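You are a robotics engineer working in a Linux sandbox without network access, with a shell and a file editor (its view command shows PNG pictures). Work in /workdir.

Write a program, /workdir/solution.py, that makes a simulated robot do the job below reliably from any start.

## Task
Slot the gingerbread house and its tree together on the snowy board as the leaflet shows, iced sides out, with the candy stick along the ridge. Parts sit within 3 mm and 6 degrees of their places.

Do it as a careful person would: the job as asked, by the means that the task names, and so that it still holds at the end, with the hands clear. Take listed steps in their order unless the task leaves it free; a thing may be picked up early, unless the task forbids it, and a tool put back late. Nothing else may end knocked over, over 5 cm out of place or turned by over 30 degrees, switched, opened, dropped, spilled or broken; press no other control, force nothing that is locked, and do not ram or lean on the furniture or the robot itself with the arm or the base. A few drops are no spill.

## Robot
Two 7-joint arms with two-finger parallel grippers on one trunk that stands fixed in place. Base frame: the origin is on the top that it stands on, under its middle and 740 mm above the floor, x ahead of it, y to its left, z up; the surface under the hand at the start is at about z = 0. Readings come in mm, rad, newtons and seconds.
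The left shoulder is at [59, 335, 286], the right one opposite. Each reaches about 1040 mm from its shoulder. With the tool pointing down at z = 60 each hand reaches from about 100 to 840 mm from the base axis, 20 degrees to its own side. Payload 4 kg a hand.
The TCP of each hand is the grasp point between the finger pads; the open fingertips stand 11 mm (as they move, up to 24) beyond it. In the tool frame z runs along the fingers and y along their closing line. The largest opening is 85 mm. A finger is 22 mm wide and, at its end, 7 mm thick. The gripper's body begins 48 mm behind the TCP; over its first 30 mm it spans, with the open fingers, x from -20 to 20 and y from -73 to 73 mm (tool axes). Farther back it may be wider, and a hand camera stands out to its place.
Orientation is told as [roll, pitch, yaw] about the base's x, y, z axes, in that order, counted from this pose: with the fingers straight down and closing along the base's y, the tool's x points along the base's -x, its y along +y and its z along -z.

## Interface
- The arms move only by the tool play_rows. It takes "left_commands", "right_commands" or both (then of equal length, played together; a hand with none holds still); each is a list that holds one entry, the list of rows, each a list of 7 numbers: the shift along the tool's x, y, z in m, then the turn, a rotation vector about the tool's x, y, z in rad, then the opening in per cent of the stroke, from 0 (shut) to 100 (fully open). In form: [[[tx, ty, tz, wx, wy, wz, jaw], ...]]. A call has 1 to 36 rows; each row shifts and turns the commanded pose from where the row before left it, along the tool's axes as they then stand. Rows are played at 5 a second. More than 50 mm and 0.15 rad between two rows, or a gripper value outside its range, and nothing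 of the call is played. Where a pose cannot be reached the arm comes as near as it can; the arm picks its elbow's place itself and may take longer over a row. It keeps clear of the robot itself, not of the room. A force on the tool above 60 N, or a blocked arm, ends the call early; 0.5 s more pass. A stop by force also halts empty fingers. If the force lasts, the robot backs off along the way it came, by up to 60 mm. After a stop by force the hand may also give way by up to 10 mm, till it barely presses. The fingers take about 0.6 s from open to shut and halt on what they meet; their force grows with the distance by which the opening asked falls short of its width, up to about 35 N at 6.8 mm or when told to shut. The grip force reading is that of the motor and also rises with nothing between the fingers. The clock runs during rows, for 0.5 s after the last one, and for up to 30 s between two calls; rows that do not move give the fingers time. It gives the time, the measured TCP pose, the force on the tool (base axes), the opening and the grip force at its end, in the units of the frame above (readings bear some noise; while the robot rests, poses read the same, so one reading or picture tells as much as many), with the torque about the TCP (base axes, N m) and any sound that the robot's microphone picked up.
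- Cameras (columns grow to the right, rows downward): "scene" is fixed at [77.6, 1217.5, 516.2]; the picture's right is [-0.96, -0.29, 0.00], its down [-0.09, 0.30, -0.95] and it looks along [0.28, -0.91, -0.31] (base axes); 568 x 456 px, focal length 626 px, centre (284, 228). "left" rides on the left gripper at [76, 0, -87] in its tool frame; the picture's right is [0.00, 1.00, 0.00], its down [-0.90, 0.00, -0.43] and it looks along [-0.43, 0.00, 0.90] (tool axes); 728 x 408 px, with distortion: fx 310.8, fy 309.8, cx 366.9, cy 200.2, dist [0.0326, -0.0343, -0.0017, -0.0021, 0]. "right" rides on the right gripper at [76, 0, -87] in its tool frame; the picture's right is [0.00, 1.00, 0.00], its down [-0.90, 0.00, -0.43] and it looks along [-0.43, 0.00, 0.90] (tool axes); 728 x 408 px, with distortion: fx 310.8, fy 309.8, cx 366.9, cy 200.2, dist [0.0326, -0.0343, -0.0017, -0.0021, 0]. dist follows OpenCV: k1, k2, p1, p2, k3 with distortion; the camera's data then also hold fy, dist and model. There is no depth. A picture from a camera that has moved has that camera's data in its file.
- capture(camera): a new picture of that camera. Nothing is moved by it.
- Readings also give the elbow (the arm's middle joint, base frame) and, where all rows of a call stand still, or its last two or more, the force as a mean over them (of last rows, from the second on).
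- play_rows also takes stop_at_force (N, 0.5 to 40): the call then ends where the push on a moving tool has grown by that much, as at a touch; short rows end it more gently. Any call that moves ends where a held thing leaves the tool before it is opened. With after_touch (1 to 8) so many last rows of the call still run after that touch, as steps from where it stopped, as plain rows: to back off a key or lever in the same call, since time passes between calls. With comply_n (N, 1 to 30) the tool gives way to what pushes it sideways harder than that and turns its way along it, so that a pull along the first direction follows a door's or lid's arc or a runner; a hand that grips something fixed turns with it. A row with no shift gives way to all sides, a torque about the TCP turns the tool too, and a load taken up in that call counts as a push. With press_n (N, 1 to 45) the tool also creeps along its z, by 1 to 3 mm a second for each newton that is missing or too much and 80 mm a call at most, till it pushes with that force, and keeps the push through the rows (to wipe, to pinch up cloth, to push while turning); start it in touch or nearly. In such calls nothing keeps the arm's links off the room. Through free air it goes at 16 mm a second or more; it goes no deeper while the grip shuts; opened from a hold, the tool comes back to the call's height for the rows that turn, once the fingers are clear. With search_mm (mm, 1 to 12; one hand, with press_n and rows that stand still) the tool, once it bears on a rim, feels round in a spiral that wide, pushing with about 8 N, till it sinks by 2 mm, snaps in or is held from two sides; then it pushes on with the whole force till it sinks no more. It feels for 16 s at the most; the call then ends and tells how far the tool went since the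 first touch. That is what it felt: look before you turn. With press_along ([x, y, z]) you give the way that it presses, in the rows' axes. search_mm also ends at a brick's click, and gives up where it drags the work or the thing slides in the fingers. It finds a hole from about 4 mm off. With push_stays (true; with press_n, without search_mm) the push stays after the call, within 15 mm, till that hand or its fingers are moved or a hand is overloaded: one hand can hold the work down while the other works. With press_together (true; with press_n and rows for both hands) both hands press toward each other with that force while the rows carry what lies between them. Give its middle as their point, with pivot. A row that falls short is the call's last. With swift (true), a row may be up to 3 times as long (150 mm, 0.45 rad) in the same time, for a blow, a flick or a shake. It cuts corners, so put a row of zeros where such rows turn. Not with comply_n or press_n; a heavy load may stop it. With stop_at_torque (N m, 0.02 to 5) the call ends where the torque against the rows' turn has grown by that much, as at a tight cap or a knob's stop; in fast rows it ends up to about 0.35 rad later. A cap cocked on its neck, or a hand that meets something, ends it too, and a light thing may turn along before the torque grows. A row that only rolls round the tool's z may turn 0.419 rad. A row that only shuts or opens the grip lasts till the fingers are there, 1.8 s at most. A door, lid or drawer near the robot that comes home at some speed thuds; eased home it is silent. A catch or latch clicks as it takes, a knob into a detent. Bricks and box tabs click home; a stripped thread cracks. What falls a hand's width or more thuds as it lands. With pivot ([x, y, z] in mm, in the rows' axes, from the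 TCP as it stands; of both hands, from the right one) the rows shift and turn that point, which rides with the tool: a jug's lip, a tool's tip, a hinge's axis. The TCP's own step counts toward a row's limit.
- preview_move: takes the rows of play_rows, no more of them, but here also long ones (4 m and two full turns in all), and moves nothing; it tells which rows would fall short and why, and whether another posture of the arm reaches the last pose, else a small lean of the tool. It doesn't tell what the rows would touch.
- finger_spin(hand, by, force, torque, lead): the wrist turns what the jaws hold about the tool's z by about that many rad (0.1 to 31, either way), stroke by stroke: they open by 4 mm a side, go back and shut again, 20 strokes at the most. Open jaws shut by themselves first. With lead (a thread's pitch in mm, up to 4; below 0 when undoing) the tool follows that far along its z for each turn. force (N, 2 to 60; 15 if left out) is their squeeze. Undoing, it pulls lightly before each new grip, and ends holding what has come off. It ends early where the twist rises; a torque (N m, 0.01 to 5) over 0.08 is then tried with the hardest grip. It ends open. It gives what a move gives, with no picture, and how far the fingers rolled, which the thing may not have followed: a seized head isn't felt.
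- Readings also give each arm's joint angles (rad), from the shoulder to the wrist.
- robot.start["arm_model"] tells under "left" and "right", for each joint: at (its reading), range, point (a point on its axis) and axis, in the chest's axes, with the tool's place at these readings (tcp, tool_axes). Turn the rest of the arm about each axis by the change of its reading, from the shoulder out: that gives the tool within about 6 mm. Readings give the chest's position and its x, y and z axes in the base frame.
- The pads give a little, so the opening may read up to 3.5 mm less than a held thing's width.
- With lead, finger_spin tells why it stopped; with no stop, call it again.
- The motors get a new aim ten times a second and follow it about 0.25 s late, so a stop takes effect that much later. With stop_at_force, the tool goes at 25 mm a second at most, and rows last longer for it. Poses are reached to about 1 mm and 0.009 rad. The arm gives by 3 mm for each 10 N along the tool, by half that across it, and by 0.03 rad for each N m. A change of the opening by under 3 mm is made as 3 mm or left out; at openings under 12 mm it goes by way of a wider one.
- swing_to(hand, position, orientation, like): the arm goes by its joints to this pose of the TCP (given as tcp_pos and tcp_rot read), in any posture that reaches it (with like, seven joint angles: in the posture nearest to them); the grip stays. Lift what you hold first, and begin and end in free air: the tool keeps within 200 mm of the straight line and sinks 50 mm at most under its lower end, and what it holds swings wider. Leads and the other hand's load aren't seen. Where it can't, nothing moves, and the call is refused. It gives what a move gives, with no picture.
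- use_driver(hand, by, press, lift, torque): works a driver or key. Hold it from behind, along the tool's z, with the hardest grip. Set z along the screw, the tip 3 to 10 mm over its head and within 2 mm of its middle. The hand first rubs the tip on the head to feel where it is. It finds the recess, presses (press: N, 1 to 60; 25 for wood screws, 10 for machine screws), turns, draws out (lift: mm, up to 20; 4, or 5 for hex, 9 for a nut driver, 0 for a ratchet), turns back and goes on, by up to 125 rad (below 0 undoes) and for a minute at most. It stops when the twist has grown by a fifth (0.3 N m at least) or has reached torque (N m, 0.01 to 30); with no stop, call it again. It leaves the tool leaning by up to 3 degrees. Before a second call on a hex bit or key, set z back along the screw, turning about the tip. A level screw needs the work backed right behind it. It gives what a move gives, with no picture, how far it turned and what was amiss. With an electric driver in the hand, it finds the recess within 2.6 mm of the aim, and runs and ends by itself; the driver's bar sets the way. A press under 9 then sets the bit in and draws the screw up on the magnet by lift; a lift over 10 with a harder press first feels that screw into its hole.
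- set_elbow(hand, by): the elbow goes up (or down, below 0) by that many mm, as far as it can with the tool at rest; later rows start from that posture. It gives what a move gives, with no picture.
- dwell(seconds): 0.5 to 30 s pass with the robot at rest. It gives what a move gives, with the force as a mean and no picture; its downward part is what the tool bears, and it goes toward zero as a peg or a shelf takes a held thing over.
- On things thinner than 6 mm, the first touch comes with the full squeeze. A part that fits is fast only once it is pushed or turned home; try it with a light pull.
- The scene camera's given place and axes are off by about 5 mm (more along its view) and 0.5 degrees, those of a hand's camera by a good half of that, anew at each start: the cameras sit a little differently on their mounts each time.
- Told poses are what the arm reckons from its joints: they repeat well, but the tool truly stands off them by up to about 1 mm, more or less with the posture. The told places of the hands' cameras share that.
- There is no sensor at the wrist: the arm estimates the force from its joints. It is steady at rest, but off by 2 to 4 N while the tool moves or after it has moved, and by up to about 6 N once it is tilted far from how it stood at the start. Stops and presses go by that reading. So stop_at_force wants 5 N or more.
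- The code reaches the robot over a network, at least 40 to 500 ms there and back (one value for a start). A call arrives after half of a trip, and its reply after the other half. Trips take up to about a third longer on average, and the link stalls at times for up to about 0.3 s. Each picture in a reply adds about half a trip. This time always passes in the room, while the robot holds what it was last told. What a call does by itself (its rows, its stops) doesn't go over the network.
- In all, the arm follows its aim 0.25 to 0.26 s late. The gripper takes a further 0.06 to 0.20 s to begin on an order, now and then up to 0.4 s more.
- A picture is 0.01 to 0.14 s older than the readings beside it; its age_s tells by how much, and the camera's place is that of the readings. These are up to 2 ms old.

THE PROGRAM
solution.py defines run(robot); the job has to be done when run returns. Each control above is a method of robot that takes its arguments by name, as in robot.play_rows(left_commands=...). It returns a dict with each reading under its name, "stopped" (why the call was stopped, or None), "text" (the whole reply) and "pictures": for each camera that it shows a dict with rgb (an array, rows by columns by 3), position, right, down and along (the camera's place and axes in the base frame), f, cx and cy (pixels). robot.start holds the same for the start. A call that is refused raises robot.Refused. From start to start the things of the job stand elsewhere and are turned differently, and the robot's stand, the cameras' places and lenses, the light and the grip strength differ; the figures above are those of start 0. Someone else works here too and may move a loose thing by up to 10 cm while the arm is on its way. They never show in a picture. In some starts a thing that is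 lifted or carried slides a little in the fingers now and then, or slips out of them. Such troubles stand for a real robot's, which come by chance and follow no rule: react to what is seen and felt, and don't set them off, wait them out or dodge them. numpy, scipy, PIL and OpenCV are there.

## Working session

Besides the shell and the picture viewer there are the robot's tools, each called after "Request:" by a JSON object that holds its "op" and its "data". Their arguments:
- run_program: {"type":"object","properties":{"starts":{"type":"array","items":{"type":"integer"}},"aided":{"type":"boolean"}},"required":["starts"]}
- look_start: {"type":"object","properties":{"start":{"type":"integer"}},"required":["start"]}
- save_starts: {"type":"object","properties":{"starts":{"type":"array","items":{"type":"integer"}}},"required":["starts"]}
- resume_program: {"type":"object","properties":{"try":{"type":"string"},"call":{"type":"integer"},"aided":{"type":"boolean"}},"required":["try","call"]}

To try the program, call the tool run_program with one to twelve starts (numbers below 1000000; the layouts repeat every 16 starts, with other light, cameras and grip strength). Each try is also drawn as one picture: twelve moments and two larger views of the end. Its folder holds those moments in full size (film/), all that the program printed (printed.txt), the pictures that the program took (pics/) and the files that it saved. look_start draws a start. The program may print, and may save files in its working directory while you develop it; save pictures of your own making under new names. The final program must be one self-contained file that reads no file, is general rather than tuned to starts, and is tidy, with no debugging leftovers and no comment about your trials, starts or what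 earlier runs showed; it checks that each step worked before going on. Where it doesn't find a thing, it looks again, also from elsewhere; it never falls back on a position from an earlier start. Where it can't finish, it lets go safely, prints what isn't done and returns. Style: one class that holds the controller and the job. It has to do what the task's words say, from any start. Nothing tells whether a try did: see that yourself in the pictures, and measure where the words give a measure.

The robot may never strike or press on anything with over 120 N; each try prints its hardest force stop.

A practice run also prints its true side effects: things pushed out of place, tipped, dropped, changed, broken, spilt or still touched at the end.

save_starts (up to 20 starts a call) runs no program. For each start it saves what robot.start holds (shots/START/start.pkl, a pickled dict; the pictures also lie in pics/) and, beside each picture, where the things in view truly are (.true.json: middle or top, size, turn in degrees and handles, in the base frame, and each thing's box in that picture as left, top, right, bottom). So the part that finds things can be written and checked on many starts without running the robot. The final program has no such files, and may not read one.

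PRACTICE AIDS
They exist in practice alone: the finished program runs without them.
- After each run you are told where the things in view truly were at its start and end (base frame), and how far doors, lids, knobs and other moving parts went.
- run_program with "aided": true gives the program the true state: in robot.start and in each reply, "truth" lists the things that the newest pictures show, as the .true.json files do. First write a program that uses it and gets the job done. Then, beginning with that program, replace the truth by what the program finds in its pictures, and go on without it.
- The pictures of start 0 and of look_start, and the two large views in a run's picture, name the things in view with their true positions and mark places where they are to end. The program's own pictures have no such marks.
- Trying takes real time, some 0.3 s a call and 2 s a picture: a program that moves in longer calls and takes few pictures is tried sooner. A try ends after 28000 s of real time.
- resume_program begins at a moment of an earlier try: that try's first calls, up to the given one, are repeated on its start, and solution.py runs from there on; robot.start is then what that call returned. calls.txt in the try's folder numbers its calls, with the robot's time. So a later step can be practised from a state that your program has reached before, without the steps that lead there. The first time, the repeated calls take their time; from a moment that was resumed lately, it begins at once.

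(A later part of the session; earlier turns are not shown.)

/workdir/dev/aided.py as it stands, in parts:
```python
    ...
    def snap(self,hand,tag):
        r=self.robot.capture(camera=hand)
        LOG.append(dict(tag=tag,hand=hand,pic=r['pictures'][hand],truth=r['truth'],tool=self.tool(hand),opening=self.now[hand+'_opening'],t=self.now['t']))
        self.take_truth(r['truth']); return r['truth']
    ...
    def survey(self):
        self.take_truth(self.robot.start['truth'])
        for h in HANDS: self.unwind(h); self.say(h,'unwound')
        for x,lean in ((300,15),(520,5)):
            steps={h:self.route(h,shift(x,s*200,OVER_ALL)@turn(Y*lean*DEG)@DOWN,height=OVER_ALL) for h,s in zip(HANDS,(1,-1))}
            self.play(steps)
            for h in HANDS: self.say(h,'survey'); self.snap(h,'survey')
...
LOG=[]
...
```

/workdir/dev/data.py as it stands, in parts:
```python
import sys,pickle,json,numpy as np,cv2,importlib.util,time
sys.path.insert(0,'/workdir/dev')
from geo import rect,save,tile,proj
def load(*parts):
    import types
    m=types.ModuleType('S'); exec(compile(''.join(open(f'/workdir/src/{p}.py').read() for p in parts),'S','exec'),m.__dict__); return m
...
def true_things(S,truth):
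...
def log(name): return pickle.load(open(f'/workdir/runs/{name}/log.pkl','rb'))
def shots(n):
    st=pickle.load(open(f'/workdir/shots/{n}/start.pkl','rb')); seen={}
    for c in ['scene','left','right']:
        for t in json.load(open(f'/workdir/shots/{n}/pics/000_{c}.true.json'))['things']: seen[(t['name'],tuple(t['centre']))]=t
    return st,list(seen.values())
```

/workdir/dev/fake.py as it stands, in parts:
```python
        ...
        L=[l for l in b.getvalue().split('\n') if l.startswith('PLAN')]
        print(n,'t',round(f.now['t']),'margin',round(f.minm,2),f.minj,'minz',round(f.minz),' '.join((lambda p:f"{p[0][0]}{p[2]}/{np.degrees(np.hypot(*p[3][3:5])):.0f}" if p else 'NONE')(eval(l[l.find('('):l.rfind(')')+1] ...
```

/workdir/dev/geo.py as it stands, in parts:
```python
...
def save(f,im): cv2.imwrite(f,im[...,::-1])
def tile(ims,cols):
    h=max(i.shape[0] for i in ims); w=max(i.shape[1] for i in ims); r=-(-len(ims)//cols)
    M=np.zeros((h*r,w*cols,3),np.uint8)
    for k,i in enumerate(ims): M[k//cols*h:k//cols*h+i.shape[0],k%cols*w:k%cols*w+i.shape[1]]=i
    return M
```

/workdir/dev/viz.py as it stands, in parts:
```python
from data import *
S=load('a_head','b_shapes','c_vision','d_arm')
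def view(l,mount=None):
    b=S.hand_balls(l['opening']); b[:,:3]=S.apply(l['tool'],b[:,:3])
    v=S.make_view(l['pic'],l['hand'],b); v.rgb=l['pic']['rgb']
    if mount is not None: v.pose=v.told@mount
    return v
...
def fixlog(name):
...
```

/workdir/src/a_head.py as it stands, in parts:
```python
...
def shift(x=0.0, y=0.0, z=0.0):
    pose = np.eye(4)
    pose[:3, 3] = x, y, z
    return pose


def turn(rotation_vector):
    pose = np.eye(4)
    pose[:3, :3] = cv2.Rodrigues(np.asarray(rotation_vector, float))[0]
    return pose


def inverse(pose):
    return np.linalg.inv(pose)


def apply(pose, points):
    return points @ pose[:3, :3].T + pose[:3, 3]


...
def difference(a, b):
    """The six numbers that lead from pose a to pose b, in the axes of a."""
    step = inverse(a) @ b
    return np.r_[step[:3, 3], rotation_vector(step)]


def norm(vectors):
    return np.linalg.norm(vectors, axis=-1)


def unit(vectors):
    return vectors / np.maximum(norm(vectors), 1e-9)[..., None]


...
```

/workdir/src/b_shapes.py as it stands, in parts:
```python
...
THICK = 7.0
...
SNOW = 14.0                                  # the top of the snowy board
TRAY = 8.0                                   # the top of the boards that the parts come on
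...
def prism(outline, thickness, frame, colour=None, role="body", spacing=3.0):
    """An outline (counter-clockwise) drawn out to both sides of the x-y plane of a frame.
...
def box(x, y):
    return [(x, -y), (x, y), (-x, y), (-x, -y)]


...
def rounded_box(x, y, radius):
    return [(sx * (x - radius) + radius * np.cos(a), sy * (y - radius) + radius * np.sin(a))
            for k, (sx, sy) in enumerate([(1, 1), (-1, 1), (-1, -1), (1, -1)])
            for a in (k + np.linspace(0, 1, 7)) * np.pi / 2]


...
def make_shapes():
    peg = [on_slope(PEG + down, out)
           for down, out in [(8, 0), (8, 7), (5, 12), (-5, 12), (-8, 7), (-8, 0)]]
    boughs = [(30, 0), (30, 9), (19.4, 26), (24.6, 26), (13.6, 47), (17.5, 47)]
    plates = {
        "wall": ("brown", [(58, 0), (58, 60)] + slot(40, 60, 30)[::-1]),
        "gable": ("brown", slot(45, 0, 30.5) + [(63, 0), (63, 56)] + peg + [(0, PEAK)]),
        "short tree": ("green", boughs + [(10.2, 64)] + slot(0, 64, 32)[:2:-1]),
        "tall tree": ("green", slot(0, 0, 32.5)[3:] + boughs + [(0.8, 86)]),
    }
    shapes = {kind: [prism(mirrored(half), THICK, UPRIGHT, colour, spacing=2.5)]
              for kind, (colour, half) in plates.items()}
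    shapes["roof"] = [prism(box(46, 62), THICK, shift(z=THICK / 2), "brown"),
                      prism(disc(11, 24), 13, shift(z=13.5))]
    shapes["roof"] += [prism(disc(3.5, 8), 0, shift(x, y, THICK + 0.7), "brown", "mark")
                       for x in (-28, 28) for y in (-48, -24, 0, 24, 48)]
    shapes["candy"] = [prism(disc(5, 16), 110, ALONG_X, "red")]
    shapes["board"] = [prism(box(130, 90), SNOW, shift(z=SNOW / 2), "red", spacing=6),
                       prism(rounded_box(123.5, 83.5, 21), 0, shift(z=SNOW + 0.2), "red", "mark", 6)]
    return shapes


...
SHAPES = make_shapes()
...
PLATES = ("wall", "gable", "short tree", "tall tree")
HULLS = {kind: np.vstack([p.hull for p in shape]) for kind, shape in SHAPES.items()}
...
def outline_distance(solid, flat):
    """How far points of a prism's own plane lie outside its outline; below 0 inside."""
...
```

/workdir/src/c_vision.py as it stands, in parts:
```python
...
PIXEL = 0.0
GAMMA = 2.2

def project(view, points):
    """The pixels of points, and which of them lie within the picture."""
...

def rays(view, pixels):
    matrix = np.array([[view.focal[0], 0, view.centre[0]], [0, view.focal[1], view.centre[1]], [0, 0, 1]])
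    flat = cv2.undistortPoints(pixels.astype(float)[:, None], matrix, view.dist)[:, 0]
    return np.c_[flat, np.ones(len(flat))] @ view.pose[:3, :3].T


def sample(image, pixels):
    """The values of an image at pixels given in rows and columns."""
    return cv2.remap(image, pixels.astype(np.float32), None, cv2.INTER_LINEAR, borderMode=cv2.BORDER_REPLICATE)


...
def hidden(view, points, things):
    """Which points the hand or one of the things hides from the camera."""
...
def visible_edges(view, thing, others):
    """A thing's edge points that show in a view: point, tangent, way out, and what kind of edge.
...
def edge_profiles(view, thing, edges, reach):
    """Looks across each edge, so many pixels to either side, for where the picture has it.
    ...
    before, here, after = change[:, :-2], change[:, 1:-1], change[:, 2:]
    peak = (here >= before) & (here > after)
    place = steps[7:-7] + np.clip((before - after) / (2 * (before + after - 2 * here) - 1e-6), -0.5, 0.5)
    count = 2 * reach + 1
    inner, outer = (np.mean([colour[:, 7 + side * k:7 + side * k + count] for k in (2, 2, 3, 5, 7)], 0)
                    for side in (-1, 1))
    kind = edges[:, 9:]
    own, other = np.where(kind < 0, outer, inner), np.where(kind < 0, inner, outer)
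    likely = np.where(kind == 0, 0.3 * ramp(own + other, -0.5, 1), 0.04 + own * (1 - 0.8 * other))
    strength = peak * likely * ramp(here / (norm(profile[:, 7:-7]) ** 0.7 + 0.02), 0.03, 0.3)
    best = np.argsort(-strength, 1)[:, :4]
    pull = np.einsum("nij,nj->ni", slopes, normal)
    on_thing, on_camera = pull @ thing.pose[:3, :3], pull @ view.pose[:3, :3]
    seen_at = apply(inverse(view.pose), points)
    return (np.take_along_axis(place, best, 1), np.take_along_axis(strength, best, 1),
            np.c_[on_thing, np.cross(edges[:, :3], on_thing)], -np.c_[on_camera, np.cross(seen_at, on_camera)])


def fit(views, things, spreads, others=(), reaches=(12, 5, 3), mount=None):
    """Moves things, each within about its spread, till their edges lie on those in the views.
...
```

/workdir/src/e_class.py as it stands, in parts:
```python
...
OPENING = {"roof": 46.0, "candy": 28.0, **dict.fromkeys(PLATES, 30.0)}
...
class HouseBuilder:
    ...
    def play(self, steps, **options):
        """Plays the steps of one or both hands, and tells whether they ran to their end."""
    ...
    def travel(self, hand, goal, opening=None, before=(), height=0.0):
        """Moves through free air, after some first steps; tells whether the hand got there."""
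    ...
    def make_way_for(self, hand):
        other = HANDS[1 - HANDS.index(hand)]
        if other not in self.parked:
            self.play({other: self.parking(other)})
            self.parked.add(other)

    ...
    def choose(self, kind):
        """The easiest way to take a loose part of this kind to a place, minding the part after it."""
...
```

View /tmp/a.png

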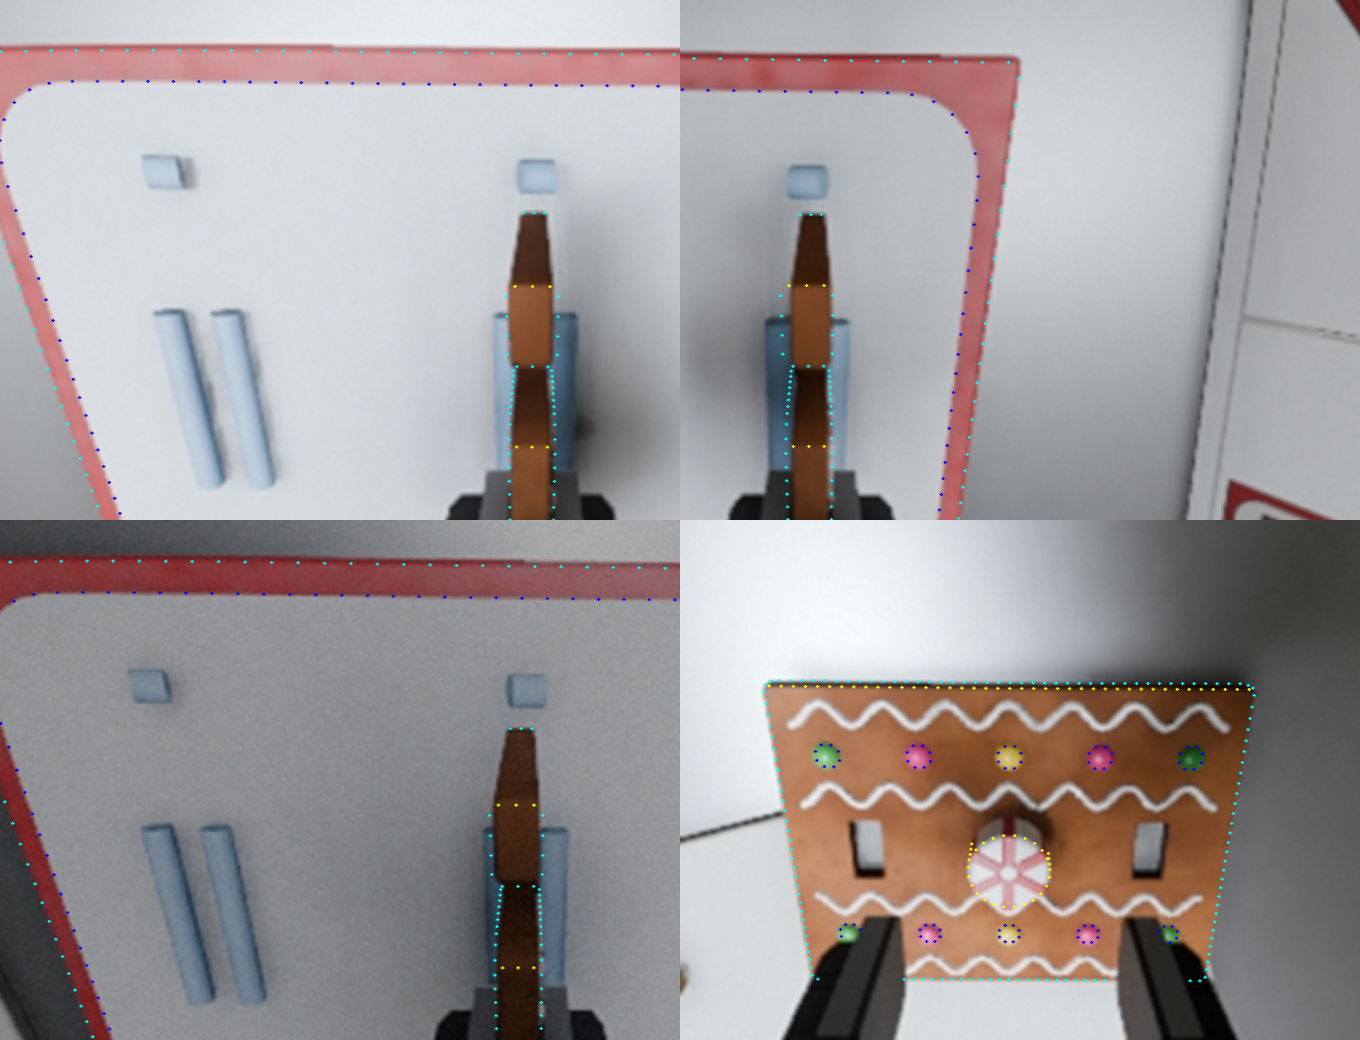

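```bash
cd /workdir; cat > /tmp/v9.py <<'E'
import sys; sys.path.insert(0,'/workdir/dev')
from viz import *
M,R=pickle.load(open('/tmp/M.pkl','rb'))
for s in (1,3,5,6):
  H=np.zeros((6,6)); g=np.zeros(6)
  L=fixlog(f'006_start{s}'); hand=L[4]['hand']
  for l in L[:24]:
    if l['hand']!=hand: continue
    v=view(l,M[s]); T=true_things(S,l['truth'])
    for t in T:
        if t.kind!='board': continue
        S.fit([v],[t],[[3,3,2,.01,.01,.02]],T,reaches=(6,3))
        if t.shown<100: continue
        e=S.visible_edges(v,t,[o for o in T if o is not t]); pl,st,own,_=S.edge_profiles(v,t,e,4)
        mark=e[:,9]<0; top=(e[:,2]>7)&~mark; ox=np.sign(e[:,0])*(abs(e[:,3])<.5)*(abs(e[:,5])<.5); oy=np.sign(e[:,1])*(abs(e[:,4])<.5)*(abs(e[:,5])<.5)
        A=np.c_[own[:,2]*top,own[:,2]*mark,own[:,0]*ox*mark,own[:,1]*oy*mark,own[:,2]*(~top&~mark),(e[:,9]!=0)*e[:,9]]
        J=np.c_[A,own]; w=st[:,0]*(e[:,9]!=0)*(abs(pl[:,0])<2.5)
        N=J.T@(J*w[:,None])+np.diag(np.r_[np.zeros(6),np.array([3,3,.5,.004,.004,.02])**-2.]); b=J.T@(w*pl[:,0])
        K=N[:6,6:]@np.linalg.inv(N[6:,6:]); H+=N[:6,:6]-K@N[6:,:6]; g+=b[:6]-K@b[6:]
  print(s,'top dz, snow dz, snow dx, dy, bottom dz, px bias',np.linalg.solve(H+1e-3*np.eye(6),g), np.linalg.solve(H[:4,:4],g[:4]))
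E
python3 /tmp/v9.py
```

```text
1 top dz, snow dz, snow dx, dy, bottom dz, px bias [-0.64  1.29 -0.37 -0.49  1.8   0.53] [-0.04  1.16 -0.77 -0.96]
3 top dz, snow dz, snow dx, dy, bottom dz, px bias [-0.49  1.35 -0.47 -0.57  1.69  0.43] [ 0.04  1.33 -0.82 -0.99]
5 top dz, snow dz, snow dx, dy, bottom dz, px bias [-0.45  1.39 -0.37 -0.51  1.78  0.49] [ 0.4   1.62 -0.71 -0.99]
6 top dz, snow dz, snow dx, dy, bottom dz, px bias [-0.62  1.5  -0.57 -0.45  1.65  0.51] [ 0.19  1.64 -0.97 -0.97]
```

```bash
cd /workdir; python3 - <<'E'
s=open('src/b_shapes.py').read()
s=s.replace('''prism(rounded_box(123.5, 83.5, 21), 0, shift(z=SNOW + 0.2), "red", "mark", 6)''','''prism(rounded_box(122.8, 82.7, 20), 0, shift(z=SNOW + 1.3), "red", "mark", 6)''')
s=s.replace('[(8, 0), (8, 7), (5, 12), (-5, 12), (-8, 7), (-8, 0)]','[(8, 0), (8, 7), (5, 12.2), (-5, 12.2), (-8, 7), (-8, 0)]')
open('src/b_shapes.py','w').write(s)
E
python3 /tmp/v7.py 1.5 2>&1 | grep -v Warn; sed -i 's/^GAMMA = 2.2/GAMMA = 1.5/' src/c_vision.py; python3 /tmp/v9.py
```

```text
1.5 1 mount [-3.51 -0.7  -2.59  0.15  0.27 -0.25] support 0.822 [ 0.46 -0.74 -1.31] [ 1.58 -1.47  0.07] [ 1.14 -1.45  0.24] [0.81 0.27 0.26] [ 0.56 -0.52  0.66]
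1.5 3 mount [ 3.33 -0.22 -1.48 -0.26 -0.17  0.09] support 0.815 [-0.2   0.14 -0.96] [ 0.46 -1.77 -0.21] [-0.1  -0.18  0.26] [0.59 0.99 0.23] [-0.55 -0.16  0.66]
1.5 5 mount [ 1.35 -1.33 -4.41 -0.11 -0.06 -0.31] support 0.834 [ 0.28 -0.45 -1.23] [-0.05 -1.55  0.09] [-0.39 -0.76  0.16] [0.43 0.57 0.37] [ 0.07 -0.09  0.63]
1.5 6 mount [ 2.63 -1.16 -3.11 -0.44  0.26 -0.04] support 0.828 [ 0.02 -0.19 -1.68] [0.71 0.34 0.37] [-0.41  0.23  0.71] [-0.36  0.75  0.29] [-0.59 -0.28  0.43]
   ('wall', 1) 5459 px -0.18 near -0.15 sd 0.78
   ('gable', 1) 6252 px -0.03 near 0.03 sd 0.74
   ('roof', 1) 2883 px -0.02 near 0.09 sd 0.38
   ('roof', -1) 1209 px -0.23 near 0.13 sd 0.78
   ('short tree', 1) 2331 px -0.19 near -0.18 sd 0.66
   ('board', 1) 2206 px -0.22 near 0.38 sd 0.47
   ('board', -1) 2007 px -0.27 near -0.7 sd 0.45
   ('tall tree', 1) 2895 px -0.13 near -0.13 sd 0.61
   ('candy', 1) 378 px 0.1 near 0.29 sd 0.93
1 top dz, snow dz, snow dx, dy, bottom dz, px bias [-0.28  0.55 -0.15 -0.28  2.47  0.18] [-0.63 -0.24 -0.16 -0.36]
3 top dz, snow dz, snow dx, dy, bottom dz, px bias [-0.15  0.58 -0.27 -0.35  1.85  0.13] [-0.3   0.18 -0.31 -0.43]
5 top dz, snow dz, snow dx, dy, bottom dz, px bias [-0.17  0.67 -0.19 -0.32  1.91  0.18] [ 0.07  0.65 -0.3  -0.48]
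6 top dz, snow dz, snow dx, dy, bottom dz, px bias [-0.32  0.66 -0.31 -0.27  2.1   0.21] [-0.3   0.3  -0.39 -0.43]
```

```bash
cd /workdir; python3 - <<'E'
s=open('src/b_shapes.py').read()
s=s.replace('''prism(box(130, 90), SNOW, shift(z=SNOW / 2), "red", spacing=6)''','''prism(box(130, 90), 12, shift(z=6), "red", spacing=6)''')
s=s.replace('''prism(rounded_box(122.8, 82.7, 20), 0, shift(z=SNOW + 1.3), "red", "mark", 6)''','''prism(rounded_box(122.5, 82.5, 20), 0, shift(z=SNOW), "red", "mark", 6)''')
open('src/b_shapes.py','w').write(s)
E
python3 /tmp/v7.py 1.5 2>&1 | grep -v Warn;  python3 /tmp/v9.py
```

```text
1.5 1 mount [-3.78 -1.13 -1.81  0.1   0.32 -0.27] support 0.834 [ 0.39 -0.76 -0.44] [ 1.27 -1.21 -0.01] [ 1.11 -1.27  0.06] [ 0.76 -0.03  0.06] [ 0.54 -0.5   0.27]
1.5 3 mount [ 3.6  -0.78 -0.55 -0.32 -0.22  0.12] support 0.799 [-0.27  0.2  -0.24] [-0.05 -0.91 -0.07] [-0.12 -0.44  0.03] [0.37 0.66 0.09] [-0.57 -0.2   0.15]
1.5 5 mount [ 1.09 -1.71 -3.63 -0.14 -0.03 -0.32] support 0.84 [ 0.22 -0.44 -0.35] [-0.04 -1.07 -0.02] [-0.22 -0.57  0.02] [0.24 0.4  0.16] [ 0.06 -0.06  0.25]
1.5 6 mount [ 2.31 -1.51 -2.42 -0.48  0.32 -0.04] support 0.849 [ 0.06 -0.23 -0.78] [0.47 0.48 0.12] [-0.48  0.34  0.34] [-0.28  0.64  0.22] [-0.62 -0.11  0.26]
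   ('wall', 1) 5545 px -0.24 near -0.23 sd 0.79
   ('gable', 1) 6374 px -0.09 near -0.05 sd 0.71
   ('roof', 1) 2884 px -0.07 near 0.01 sd 0.36
   ('roof', -1) 1222 px -0.25 near 0.14 sd 0.76
   ('short tree', 1) 2338 px -0.23 near -0.2 sd 0.64
   ('board', 1) 2223 px -0.0 near 0.29 sd 0.32
   ('board', -1) 2013 px -0.17 near -0.47 sd 0.3
   ('tall tree', 1) 2892 px -0.17 near -0.2 sd 0.59
   ('candy', 1) 381 px 0.07 near 0.13 sd 0.88
1 top dz, snow dz, snow dx, dy, bottom dz, px bias [-0.    0.24 -0.06 -0.22  0.77  0.08] [-0.06  0.01 -0.09 -0.27]
3 top dz, snow dz, snow dx, dy, bottom dz, px bias [ 0.09  0.23 -0.15 -0.28  0.36  0.04] [ 0.08  0.16 -0.17 -0.31]
5 top dz, snow dz, snow dx, dy, bottom dz, px bias [ 0.08  0.34 -0.09 -0.24  0.75  0.09] [ 0.15  0.27 -0.14 -0.32]
6 top dz, snow dz, snow dx, dy, bottom dz, px bias [-0.    0.32 -0.2  -0.23  0.41  0.08] [ 0.08  0.27 -0.25 -0.3 ]
```

```bash
cd /workdir; sed -i 's/rounded_box(122.5, 82.5, 20)/rounded_box(122.4, 82.2, 20)/' src/b_shapes.py; cat > /tmp/v10.py <<'E'
import sys; sys.path.insert(0,'/workdir/dev')
from viz import *
M,R=pickle.load(open('/tmp/M.pkl','rb')); ims=[]
for s in (1,3,5,6):
    L=fixlog(f'006_start{s}')
    for l in L:
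        if l['tag'] in('candy high','candy low','candy shut','candy carried','candy out'):
            ims.append(cv2.resize(l['pic']['rgb'][60:400,290:440],None,fx=1,fy=1))
save('/tmp/a.png',cv2.resize(tile(ims,10),None,fx=1.0,fy=1.0))
E
python3 /tmp/v10.py
```

```text
(no output)
```

View /tmp/a.png

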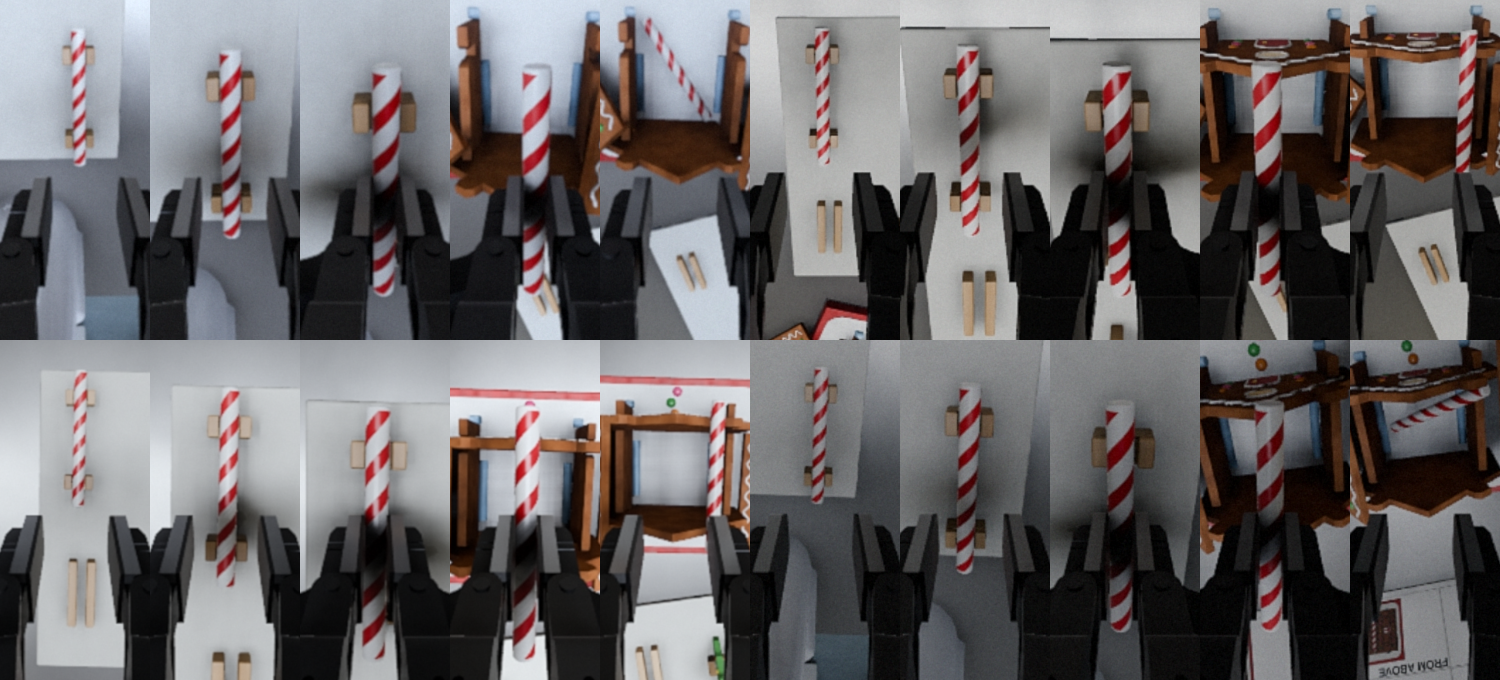

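```bash
cd /workdir; python3 - <<'E'
s=open('src/c_vision.py').read()
s=s.replace('0.04 + own * (1 - 0.8 * other))','np.maximum(own * (1 - 0.8 * other), 0.2 if thing.kind == "candy" else 0.04))')
open('src/c_vision.py','w').write(s)
E
cat > src/c_search.py <<'E'


# ---------------------------------------------------------------------------------- finding things

def make_probes(kind, count=36):
    """Points on a thing that show its colour, and as many just beside it."""
    solid = SHAPES[kind][0]
    if kind == "candy":
        along = np.linspace(-52, 52, count)
        beside = np.c_[along, np.resize([11, -11], count), 0 * along]
        beside[::4] = np.outer(np.resize([63, -63, 68, -68], len(beside[::4])), X)
        return np.vstack([np.outer(along, X), beside])
    random = np.random.default_rng(0)
    flat = random.uniform(solid.corners.min(0) - 20, solid.corners.max(0) + 20, (6000, 2))
    depth = -outline_distance(solid, flat)
    on, beside = (depth > 2.5) & (depth < 16), (depth < -4) & (depth > -9)
    if kind == "board":
        on, beside = abs(depth - 4) < 2, abs(abs(depth - 2) - 18) < 2
    flat = np.vstack([flat[on][:count], flat[beside][:count]])
    return apply(solid.frame, np.c_[flat, np.full(len(flat), solid.half * (kind == "board"))])


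PROBES = {kind: make_probes(kind) for kind in SHAPES}
MIDDLE = {kind: (hull.min(0) + hull.max(0)) / 2 for kind, hull in HULLS.items()}


def chart(view, kind, known):
    """A view without distortion: its projection, and a map of where the colour of a kind shows.

    The map has a second layer that tells where neither the hand nor a known thing is.
    """
    colour = view.colours[SHAPES[kind][0].colour]
    if kind in ("wall", "gable", "roof"):
        colour = np.maximum(colour, cv2.erode(view.colours["red"], np.ones((5, 5))))
    size = 9 if kind == "candy" else 5
    colour = cv2.morphologyEx(colour, cv2.MORPH_CLOSE, cv2.getStructuringElement(cv2.MORPH_ELLIPSE, (size, size)))
    free = np.ones(colour.shape, np.uint8)
    for thing in sorted(known, key=lambda thing: thing.kind != "board"):
        for solid in SHAPES[thing.kind]:
            pixels, within = project(view, apply(thing.pose, solid.hull))
            if within.any() and (solid.role == "body" or thing.kind == "board"):
                cv2.fillConvexPoly(free, cv2.convexHull(pixels.round().astype(np.int32)), int(solid.role == "mark"))
    for ball, pixel in zip(view.balls, project(view, view.balls[:, :3])[0]):
        depth = (ball[:3] - view.pose[:3, 3]) @ view.pose[:3, 2]
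        if depth > 2.5 * ball[3]:
            cv2.circle(free, pixel.astype(int).tolist(), int(1.2 * ball[3] * view.focal[0] / depth), 0, -1)
    layers = cv2.GaussianBlur(np.dstack([colour * free, free]).astype(np.float32), (0, 0), 1.2)
    matrix = lens(view)
    return Record(projection=(matrix @ inverse(view.pose)[:3]).astype(np.float32),
                  layers=cv2.undistort(layers, matrix, view.dist), view=view, seeds=np.argwhere(colour * free > 0.7))


def contrast(charts, kind, poses):
    """How much better than nothing a thing at each of these poses explains the charts."""
    probes = np.c_[PROBES[kind], np.ones(len(PROBES[kind]))].astype(np.float32).T
    half, poses = probes.shape[1] // 2, poses.astype(np.float32)
    total = np.zeros(len(poses))
    for own in charts:
        image = ((own.projection @ poses).reshape(-1, 4) @ probes).reshape(len(poses), 3, -1)
        depth = np.where(image[:, 2] > 20, image[:, 2], np.float32(1e-3))
        values = cv2.remap(own.layers, image[:, 0] / depth, image[:, 1] / depth, cv2.INTER_NEAREST)
        on, beside = values[:, :half].mean(1), values[:, half:].mean(1)
        total += on[:, 0] - 0.35 * on[:, 1] - beside[:, 0]
    return total


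def settle(kind, turns, ground):
    """The height of a thing's middle when it rests, so turned, on that ground."""
    return ground - (turns[:, 2] @ (HULLS[kind] - MIDDLE[kind]).T).min(1)


def guesses(kind, views, known, fallen=False, count=4):
    """The likeliest poses of a thing: as it comes, or fallen and lying in any way."""
    random = np.random.default_rng(len(views))
    charts = [chart(view, kind, known) for view in views]
    seeded = [own for own in charts if len(own.seeds) > 15]
    if not seeded:
        return []
    each = (12000 if fallen else 6000) // len(seeded)
    eyes = np.repeat([own.view.pose[:3, 3] for own in seeded], each, 0)
    sights = np.vstack([rays(own.view, own.seeds[random.integers(len(own.seeds), size=each), ::-1]) for own in seeded])
    total = len(eyes)
    tilts = np.zeros((total, 3))
    if fallen and kind != "board":
        flat = np.pi / 2 * (np.array([1, -1]) + (kind not in PLATES))
        tilts[:, 0] = random.choice(flat, total)
        tilts[::2, :2] = random.uniform(-np.pi, np.pi, (total, 2))[::2] * [1, 0.5]
    turns = Rotation.from_euler("yxz", np.c_[tilts[:, [1, 0]], random.uniform(-np.pi, np.pi, total)]).as_matrix()
    ground = 0 if kind == "board" else random.uniform(0, SNOW, total) if fallen else TRAY + 12 * (kind == "candy")
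    height = settle(kind, turns, ground)
    arm = np.einsum("nij,nj->ni", turns, PROBES[kind][random.integers(len(PROBES[kind]) // 2, size=total)] - MIDDLE[kind])
    middles = eyes + sights * ((height + arm[:, 2] - eyes[:, 2]) / np.minimum(sights[:, 2], -0.05))[:, None] - arm
    freedom = np.array([1, 1, 0.7, 1, 1, 1] if fallen else [1, 1, 0, 0, 0, 1]) * [1, 1, 1, 0.018, 0.018, 0.018]

    def as_poses():
        poses = np.tile(np.eye(4), (len(turns), 1, 1))
        poses[:, :3, :3], poses[:, :3, 3] = turns, middles - turns @ MIDDLE[kind]
        return poses

    def scores():
        sunk = np.maximum(settle(kind, turns, -2) - middles[:, 2], 0)
        far = norm(np.maximum(abs(middles - WORKSPACE[0]) - WORKSPACE[1], 0))
        return contrast(charts, kind, as_poses()) - 0.05 * (sunk + far)

    score, brood = scores(), 20
    for keep, stride in [(160, 8), (120, 6), (80, 5), (60, 4), (40, 3), (30, 2), (20, 2), (15, 1.5), (10, 1), (count, 0)]:
        order = np.argsort(-score)
        cells = np.c_[middles[order] // 14, abs(turns[order, :2, 0]) // 0.35, turns[order, 2, 1:] // 0.5]
        chosen = order[np.sort(np.unique(cells, axis=0, return_index=True)[1])[:keep * (1 + fallen)]]
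        turns, middles = np.repeat(turns[chosen], brood, 0), np.repeat(middles[chosen], brood, 0)
        steps = random.normal(size=(len(turns), 6)) * freedom * stride
        steps[::brood] = 0
        turns, middles = Rotation.from_rotvec(steps[:, 3:]).as_matrix() @ turns, middles + steps[:, :3]
        score = scores().reshape(-1, brood)
        best = score.argmax(1) + brood * np.arange(len(score))
        turns, middles, score = turns[best], middles[best], score.max(1)
    return [(pose, value) for pose, value in zip(as_poses(), score) if value > 0.15]


WORKSPACE = np.array([(480, 0, 70), (470, 620, 70)])     # its middle, and half of its size


def shade(views, thing, others, points, colour):
    """The mean of a colour at points of a thing, wherever they show, and how many did."""
    values = []
    for view in views:
        places = apply(thing.pose, points)
        pixels, within = project(view, places)
        shows = within & ~hidden(view, places, [thing] + others)
        values += sample(view.colours[colour], pixels[None])[0][shows].tolist()
    return sum(values) / max(len(values), 1), len(values)


def centre_candy(views, candy):
    """Shifts the candy stick along itself to the middle of its red stripes."""
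    along = np.arange(-75, 75.1, 0.5)
    red, seen = np.zeros((2, len(along)))
    for view in views:
        eye = apply(inverse(candy.pose), view.pose[:3, 3])
        angles = np.arctan2(eye[2], eye[1]) + np.linspace(-1.1, 1.1, 9)
        ring = 5 * np.c_[0 * angles, np.cos(angles), np.sin(angles)]
        points = apply(candy.pose, along[:, None, None] * X + ring)
        pixels, within = project(view, points)
        weight = (within[:, 4] & ~hidden(view, points[:, 4], [])) / norm(eye) ** 2
        red += weight * (sample(view.colours["red"], pixels).max(1) - 0.45)
        seen += weight
    window = np.r_[-np.ones(12), np.ones(215), -np.ones(12)]
    match = np.correlate(red / np.maximum(seen, 1e-12), window, "valid")
    best = np.flatnonzero(match > match.max() - 0.4).mean()
    candy.pose = candy.pose @ shift((best - (len(match) - 1) / 2) / 2)


RAILS = np.array([(x + side, y, SNOW + 8) for x in (-81, 9) for side in (-8, 8) for y in range(-24, 25, 6)])
PANES = {"wall": [(x + dx, z) for x in (-17, 17) for dx in (-4, 4) for z in (26, 38)],
         "gable": [(x, z) for x in (-4, 4) for z in (22, 32, 66, 74)]}
AS_IT_CAME = [8, 8, 0.5, 0.01, 0.003, 0.08]
ANY_WAY = [8, 8, 8, 0.1, 0.1, 0.1]


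def right_way_round(views, thing, others):
    """Turns the board round if its rails say so, or a plate if its icing does; False if unclear."""
    ways = [Record(kind=thing.kind, pose=thing.pose @ turn(Z * angle)) for angle in (0, np.pi)]
    if thing.kind == "board":
        votes = [shade(views, way, others, RAILS, "blue")[0] * 5 for way in ways]
    elif thing.kind in PANES:
        panes = np.array([(x, -THICK / 2 - 0.6, z) for x, z in PANES[thing.kind]])
        facing = [[view for view in views if unit(apply(inverse(way.pose), view.pose[:3, 3]))[1] < -0.25] for way in ways]
        votes = [(0.55 - brown) * min(count / 4, 2) for brown, count in
                 (shade(own, way, others, panes, "brown") for own, way in zip(facing, ways))]
    else:
        return True
    thing.pose = ways[np.argmax(votes)].pose
    thing.votes = votes
    return abs(votes[0] - votes[1]) > 0.3


def find(kind, views, known, fallen=False):
    """A thing of this kind that the views show beside the known things, or None."""
    found = []
    for pose, score in guesses(kind, views, known, fallen):
        if all(norm(difference(pose, other.first) * [1, 1, 1, 60, 60, 60]) > 8 for other in found):
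            thing = Record(kind=kind, pose=pose, first=pose, place=None, score=score)
            fit(views, [thing], [ANY_WAY if fallen else AS_IT_CAME], known, (8, 4))
            found.append(thing)
    return sorted(found, key=lambda thing: -thing.support)
E
python3 - <<'E'
s=open('/workdir/src/c_vision.py').read()
s=s.replace('''def rays(view, pixels):
    matrix = np.array([[view.focal[0], 0, view.centre[0]], [0, view.focal[1], view.centre[1]], [0, 0, 1]])
    flat = cv2.undistortPoints(pixels.astype(float)[:, None], matrix, view.dist)[:, 0]''','''def lens(view):
    return np.array([[view.focal[0], 0, view.centre[0]], [0, view.focal[1], view.centre[1]], [0, 0, 1]])


def rays(view, pixels):
    flat = cv2.undistortPoints(pixels.astype(float)[:, None], lens(view), view.dist)[:, 0]''')
open('/workdir/src/c_vision.py','w').write(s)
E
sed -i "s/load('a_head','b_shapes','c_vision','d_arm')/load('a_head','b_shapes','c_vision','c_search','d_arm')/" dev/viz.py
cat > /tmp/v11.py <<'E'
import sys; sys.path.insert(0,'/workdir/dev')
from viz import *
for s in (1,3,5,6):
    L=log(f'006_start{s}'); st,truth=shots(s); seen={}
    for t in truth+sum((l['truth'] for l in L[:4]),[]): seen[(t['name'],tuple(t['centre']))]=t
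    T=true_things(S,seen.values()); V=[view(l) for l in L[:4]]; known=[]
    for kind in ('board','roof','roof','gable','gable','wall','wall','tall tree','short tree','candy'):
        t0=time.process_time(); F=S.find(kind,V,known); dt=time.process_time()-t0
        if not F: print(s,kind,'NONE'); continue
        f=F[0]; ok=S.right_way_round(V,f,known)
        if kind=='candy': S.centre_candy(V,f)
        known.append(f)
        t=min((t for t in T if t.kind==kind),key=lambda t:S.norm((t.pose-f.pose)[:3,3])); d=S.difference(t.pose,f.pose)
        print(s,kind,f'{dt:.2f}s',d[:3],round(d[5]/S.DEG,1),ok,np.round(getattr(f,'votes',[]),2),[(round(g.score,2),round(g.support,2),int(g.shown)) for g in F].__repr__().replace('np.float64',''))
E
python3 /tmp/v11.py
```

```text
1 board 0.59s [-2.61 -2.29 -1.66] -0.4 True [0.78 0.38] [((1.52), (0.81), 927), ((0.37), (0.58), 899), ((0.38), (0.35), 856), ((0.38), (0.33), 1022)]
1 roof 0.44s [1.45 2.08 0.65] -179.6 True [] [((0.24), (0.52), 469)]
1 roof NONE
1 gable 0.52s [-0.97  0.47  0.85] 1.7 True [ 1.06 -0.9 ] [((0.82), (0.64), 552), ((0.86), (0.63), 553)]
1 gable 0.51s [-4.32 -2.2   1.08] -1.1 True [-0.9  0. ] [((0.47), (0.56), 374), ((0.52), (0.56), 374), ((0.35), (0.33), 457)]
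1 wall 0.53s [-2.04  1.13  1.02] 1.6 True [ 0.  -0.9] [((0.84), (0.72), 416), ((1.01), (0.68), 390), ((0.45), (0.31), 452)]
1 wall 0.52s [-6.73  2.12  0.56] 0.3 True [-0.9  0. ] [((1.02), (0.68), 390), ((0.42), (0.49), 323), ((0.44), (0.32), 447)]
1 tall tree 0.42s [-5.51  2.12  0.31] -178.4 True [] [((0.65), (0.66), 224), ((1.01), (0.54), 365)]
1 short tree 0.52s [-1.25  3.24  0.35] -1.9 True [] [((1.0), (0.66), 351), ((0.48), (0.49), 322), ((0.48), (0.23), 341)]
1 candy 0.47s [ 1.66 -1.47  0.23] 0.7 True [] [((0.33), (0.45), 178), ((0.34), (0.38), 178)]
3 board 0.59s [ 1.65 -1.64 -2.1 ] -0.3 True [1.3  0.53] [((1.59), (0.75), 1021), ((0.3), (0.49), 1017), ((0.46), (0.35), 1002), ((0.28), (0.33), 979)]
3 roof 0.53s [ 2.97  3.07 -2.07] -0.7 True [] [((0.26), (0.74), 450), ((0.2), (0.73), 450), ((0.27), (0.72), 449), ((0.2), (0.39), 452)]
3 roof NONE
3 gable 0.54s [-3.47 -3.66 -3.07] 0.1 True [ 0.  -0.9] [((0.79), (0.89), 383), ((0.86), (0.7), 439), ((0.51), (0.37), 560)]
3 gable 0.53s [ 2.   -1.54 -0.75] 0.4 True [-0.9   0.53] [((0.87), (0.7), 439), ((0.4), (0.38), 559), ((0.51), (0.37), 563)]
3 wall 0.47s [-3.18 -5.73 -1.9 ] 1.8 True [ 0.  -0.9] [((1.32), (0.56), 497), ((0.82), (0.3), 545)]
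3 wall 0.50s [-0.59 -3.25 -0.87] 2.4 True [-0.9  0. ] [((0.59), (0.61), 376), ((0.25), (0.38), 364), ((0.18), (0.38), 390)]
3 tall tree 0.46s [ 0.55 -2.54 -2.13] -0.7 True [] [((1.07), (0.6), 286), ((0.61), (0.4), 298), ((0.54), (0.38), 297)]
3 short tree 0.44s [-1.9  -3.34 -0.83] 5.5 True [] [((0.5), (0.69), 206), ((0.59), (0.68), 209), ((0.34), (0.6), 207)]
3 candy 0.47s [-1.79  1.58  0.02] 174.6 True [] [((0.17), (0.46), 70), ((0.2), (0.42), 267)]
5 board 0.51s [-4.38 -4.5   1.35] -0.2 True [0.58 0.11] [((1.04), (0.72), 897), ((1.03), (0.72), 897), ((0.25), (0.53), 858), ((0.2), (0.5), 845)]
5 roof 0.48s [-2.89  3.25 -0.76] -0.4 True [] [((0.26), (0.7), 531), ((0.23), (0.69), 531), ((0.28), (0.55), 423)]
5 roof 0.50s [-1.31  0.54 -0.94] -179.6 True [] [((0.28), (0.57), 423), ((0.21), (0.39), 428), ((0.26), (0.38), 416)]
5 gable 0.52s [-3.27 -3.99  0.26] 178.9 False [0. 0.] [((0.38), (0.66), 292), ((0.32), (0.51), 276), ((0.3), (0.48), 305), ((0.34), (0.37), 597)]
5 gable 0.46s [-1.95  2.16  0.57] 4.3 False [0. 0.] [((0.32), (0.52), 277), ((0.35), (0.37), 606)]
5 wall 0.56s [-3.29  1.38 -0.36] 4.8 True [-0.9  0. ] [((0.81), (0.58), 547), ((0.76), (0.58), 546), ((0.58), (0.54), 586), ((0.66), (0.35), 516)]
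5 wall 0.51s [-4.41 -0.02  0.06] 3.7 True [ 0.  -0.9] [((0.58), (0.54), 587), ((0.55), (0.35), 580), ((0.57), (0.33), 604)]
5 tall tree 0.48s [-2.05 -0.2  -0.49] 11.7 True [] [((0.5), (0.45), 445), ((0.59), (0.41), 450), ((0.4), (0.37), 364)]
5 short tree 0.46s [-2.58  0.55 -0.15] 15.0 True [] [((0.23), (0.42), 366), ((0.65), (0.36), 363), ((0.51), (0.36), 360)]
5 candy 0.46s [ 1.8  -2.93 -0.  ] 0.9 True [] [((0.38), (0.59), 103), ((0.19), (0.5), 89), ((0.16), (0.48), 179)]
6 board 0.58s [-2.99  3.92 -1.23] -0.7 True [0.33 1.25] [((1.53), (0.73), 986), ((0.36), (0.32), 949), ((0.27), (0.29), 991), ((0.19), (0.27), 811)]
6 roof 0.45s [ 3.62 -3.06 -0.5 ] 0.5 True [] [((0.24), (0.6), 395), ((0.35), (0.53), 421)]
6 roof 0.48s [ 1.94 -3.18 -1.07] 178.6 True [] [((0.37), (0.53), 421)]
6 gable 0.50s [-2.4   3.21 -0.06] -0.4 True [-0.9  0. ] [((0.77), (0.85), 370), ((0.95), (0.73), 560)]
6 gable 0.55s [-1.91  2.3  -0.44] 0.3 True [ 0.82 -0.9 ] [((0.95), (0.73), 563), ((0.8), (0.73), 563), ((0.4), (0.4), 424)]
6 wall 0.46s [-1.77  1.96 -0.35] 0.2 True [ 0.  -0.9] [((1.03), (0.79), 414), ((0.97), (0.69), 376)]
6 wall 0.49s [-0.38  1.28  0.1 ] -0.3 True [-0.9  0. ] [((0.96), (0.7), 376), ((0.59), (0.32), 441)]
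6 tall tree 0.48s [-2.23  3.85 -1.19] -1.6 True [] [((0.7), (0.82), 228), ((0.77), (0.8), 228), ((0.7), (0.78), 241), ((1.16), (0.62), 347)]
6 short tree 0.51s [-1.34  3.51 -0.51] 1.4 True [] [((1.24), (0.74), 321), ((1.34), (0.74), 321), ((0.72), (0.44), 330), ((0.73), (0.3), 320)]
6 candy 0.44s [-1.87 -3.64  0.22] 179.7 True [] [((0.65), (0.64), 178), ((0.43), (0.63), 167)]
```

```bash
cd /workdir; cat > dev/exp2.py <<'E'

def run(robot):
    b=HouseBuilder(robot)
    try:
        b.survey()
        for kind,asks,wide in (('roof',(21,20.5,20,19.5,19,18),30),('wall',(6.5,6,5.5,5,4,3),14),('candy',(9.5,9,8,7,5),16)):
            plan=b.choose(kind); hand=plan.hand; b.make_way_for(hand); a=plan.pick
            b.travel(hand,a@shift(z=-70),OPENING[kind]); b.play({hand:[(a@shift(z=-25),None,30),(a,None,8)]})
            b.play({hand:[(a,wide,5)]*3}); b.snap(hand,kind+' before')
            for w in asks:
                t=b.now['t']; b.play({hand:[(a,w,5)]}); first=(round(b.now['t']-t,1),b.now[hand+'_opening'],b.now[hand+'_grip_force'])
                b.play({hand:[(a,w,5)]*4}); print(kind,'asked',w,first,b.now[hand+'_opening'],b.now[hand+'_grip_force'])
                if kind=='roof': b.snap(hand,f'{kind} {w}')
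                b.play({hand:[(a,wide,5)]*3})
                if kind=='roof': b.snap(hand,f'{kind} after {w}')
            b.play({hand:[(a@shift(z=-70),None,30)]})
    finally: pickle.dump(LOG,open('log.pkl','wb'))
E
cat src/a_head.py src/b_shapes.py src/d_arm.py src/e_class.py dev/aided.py dev/exp2.py > solution.py
```

```text
(no output)
```

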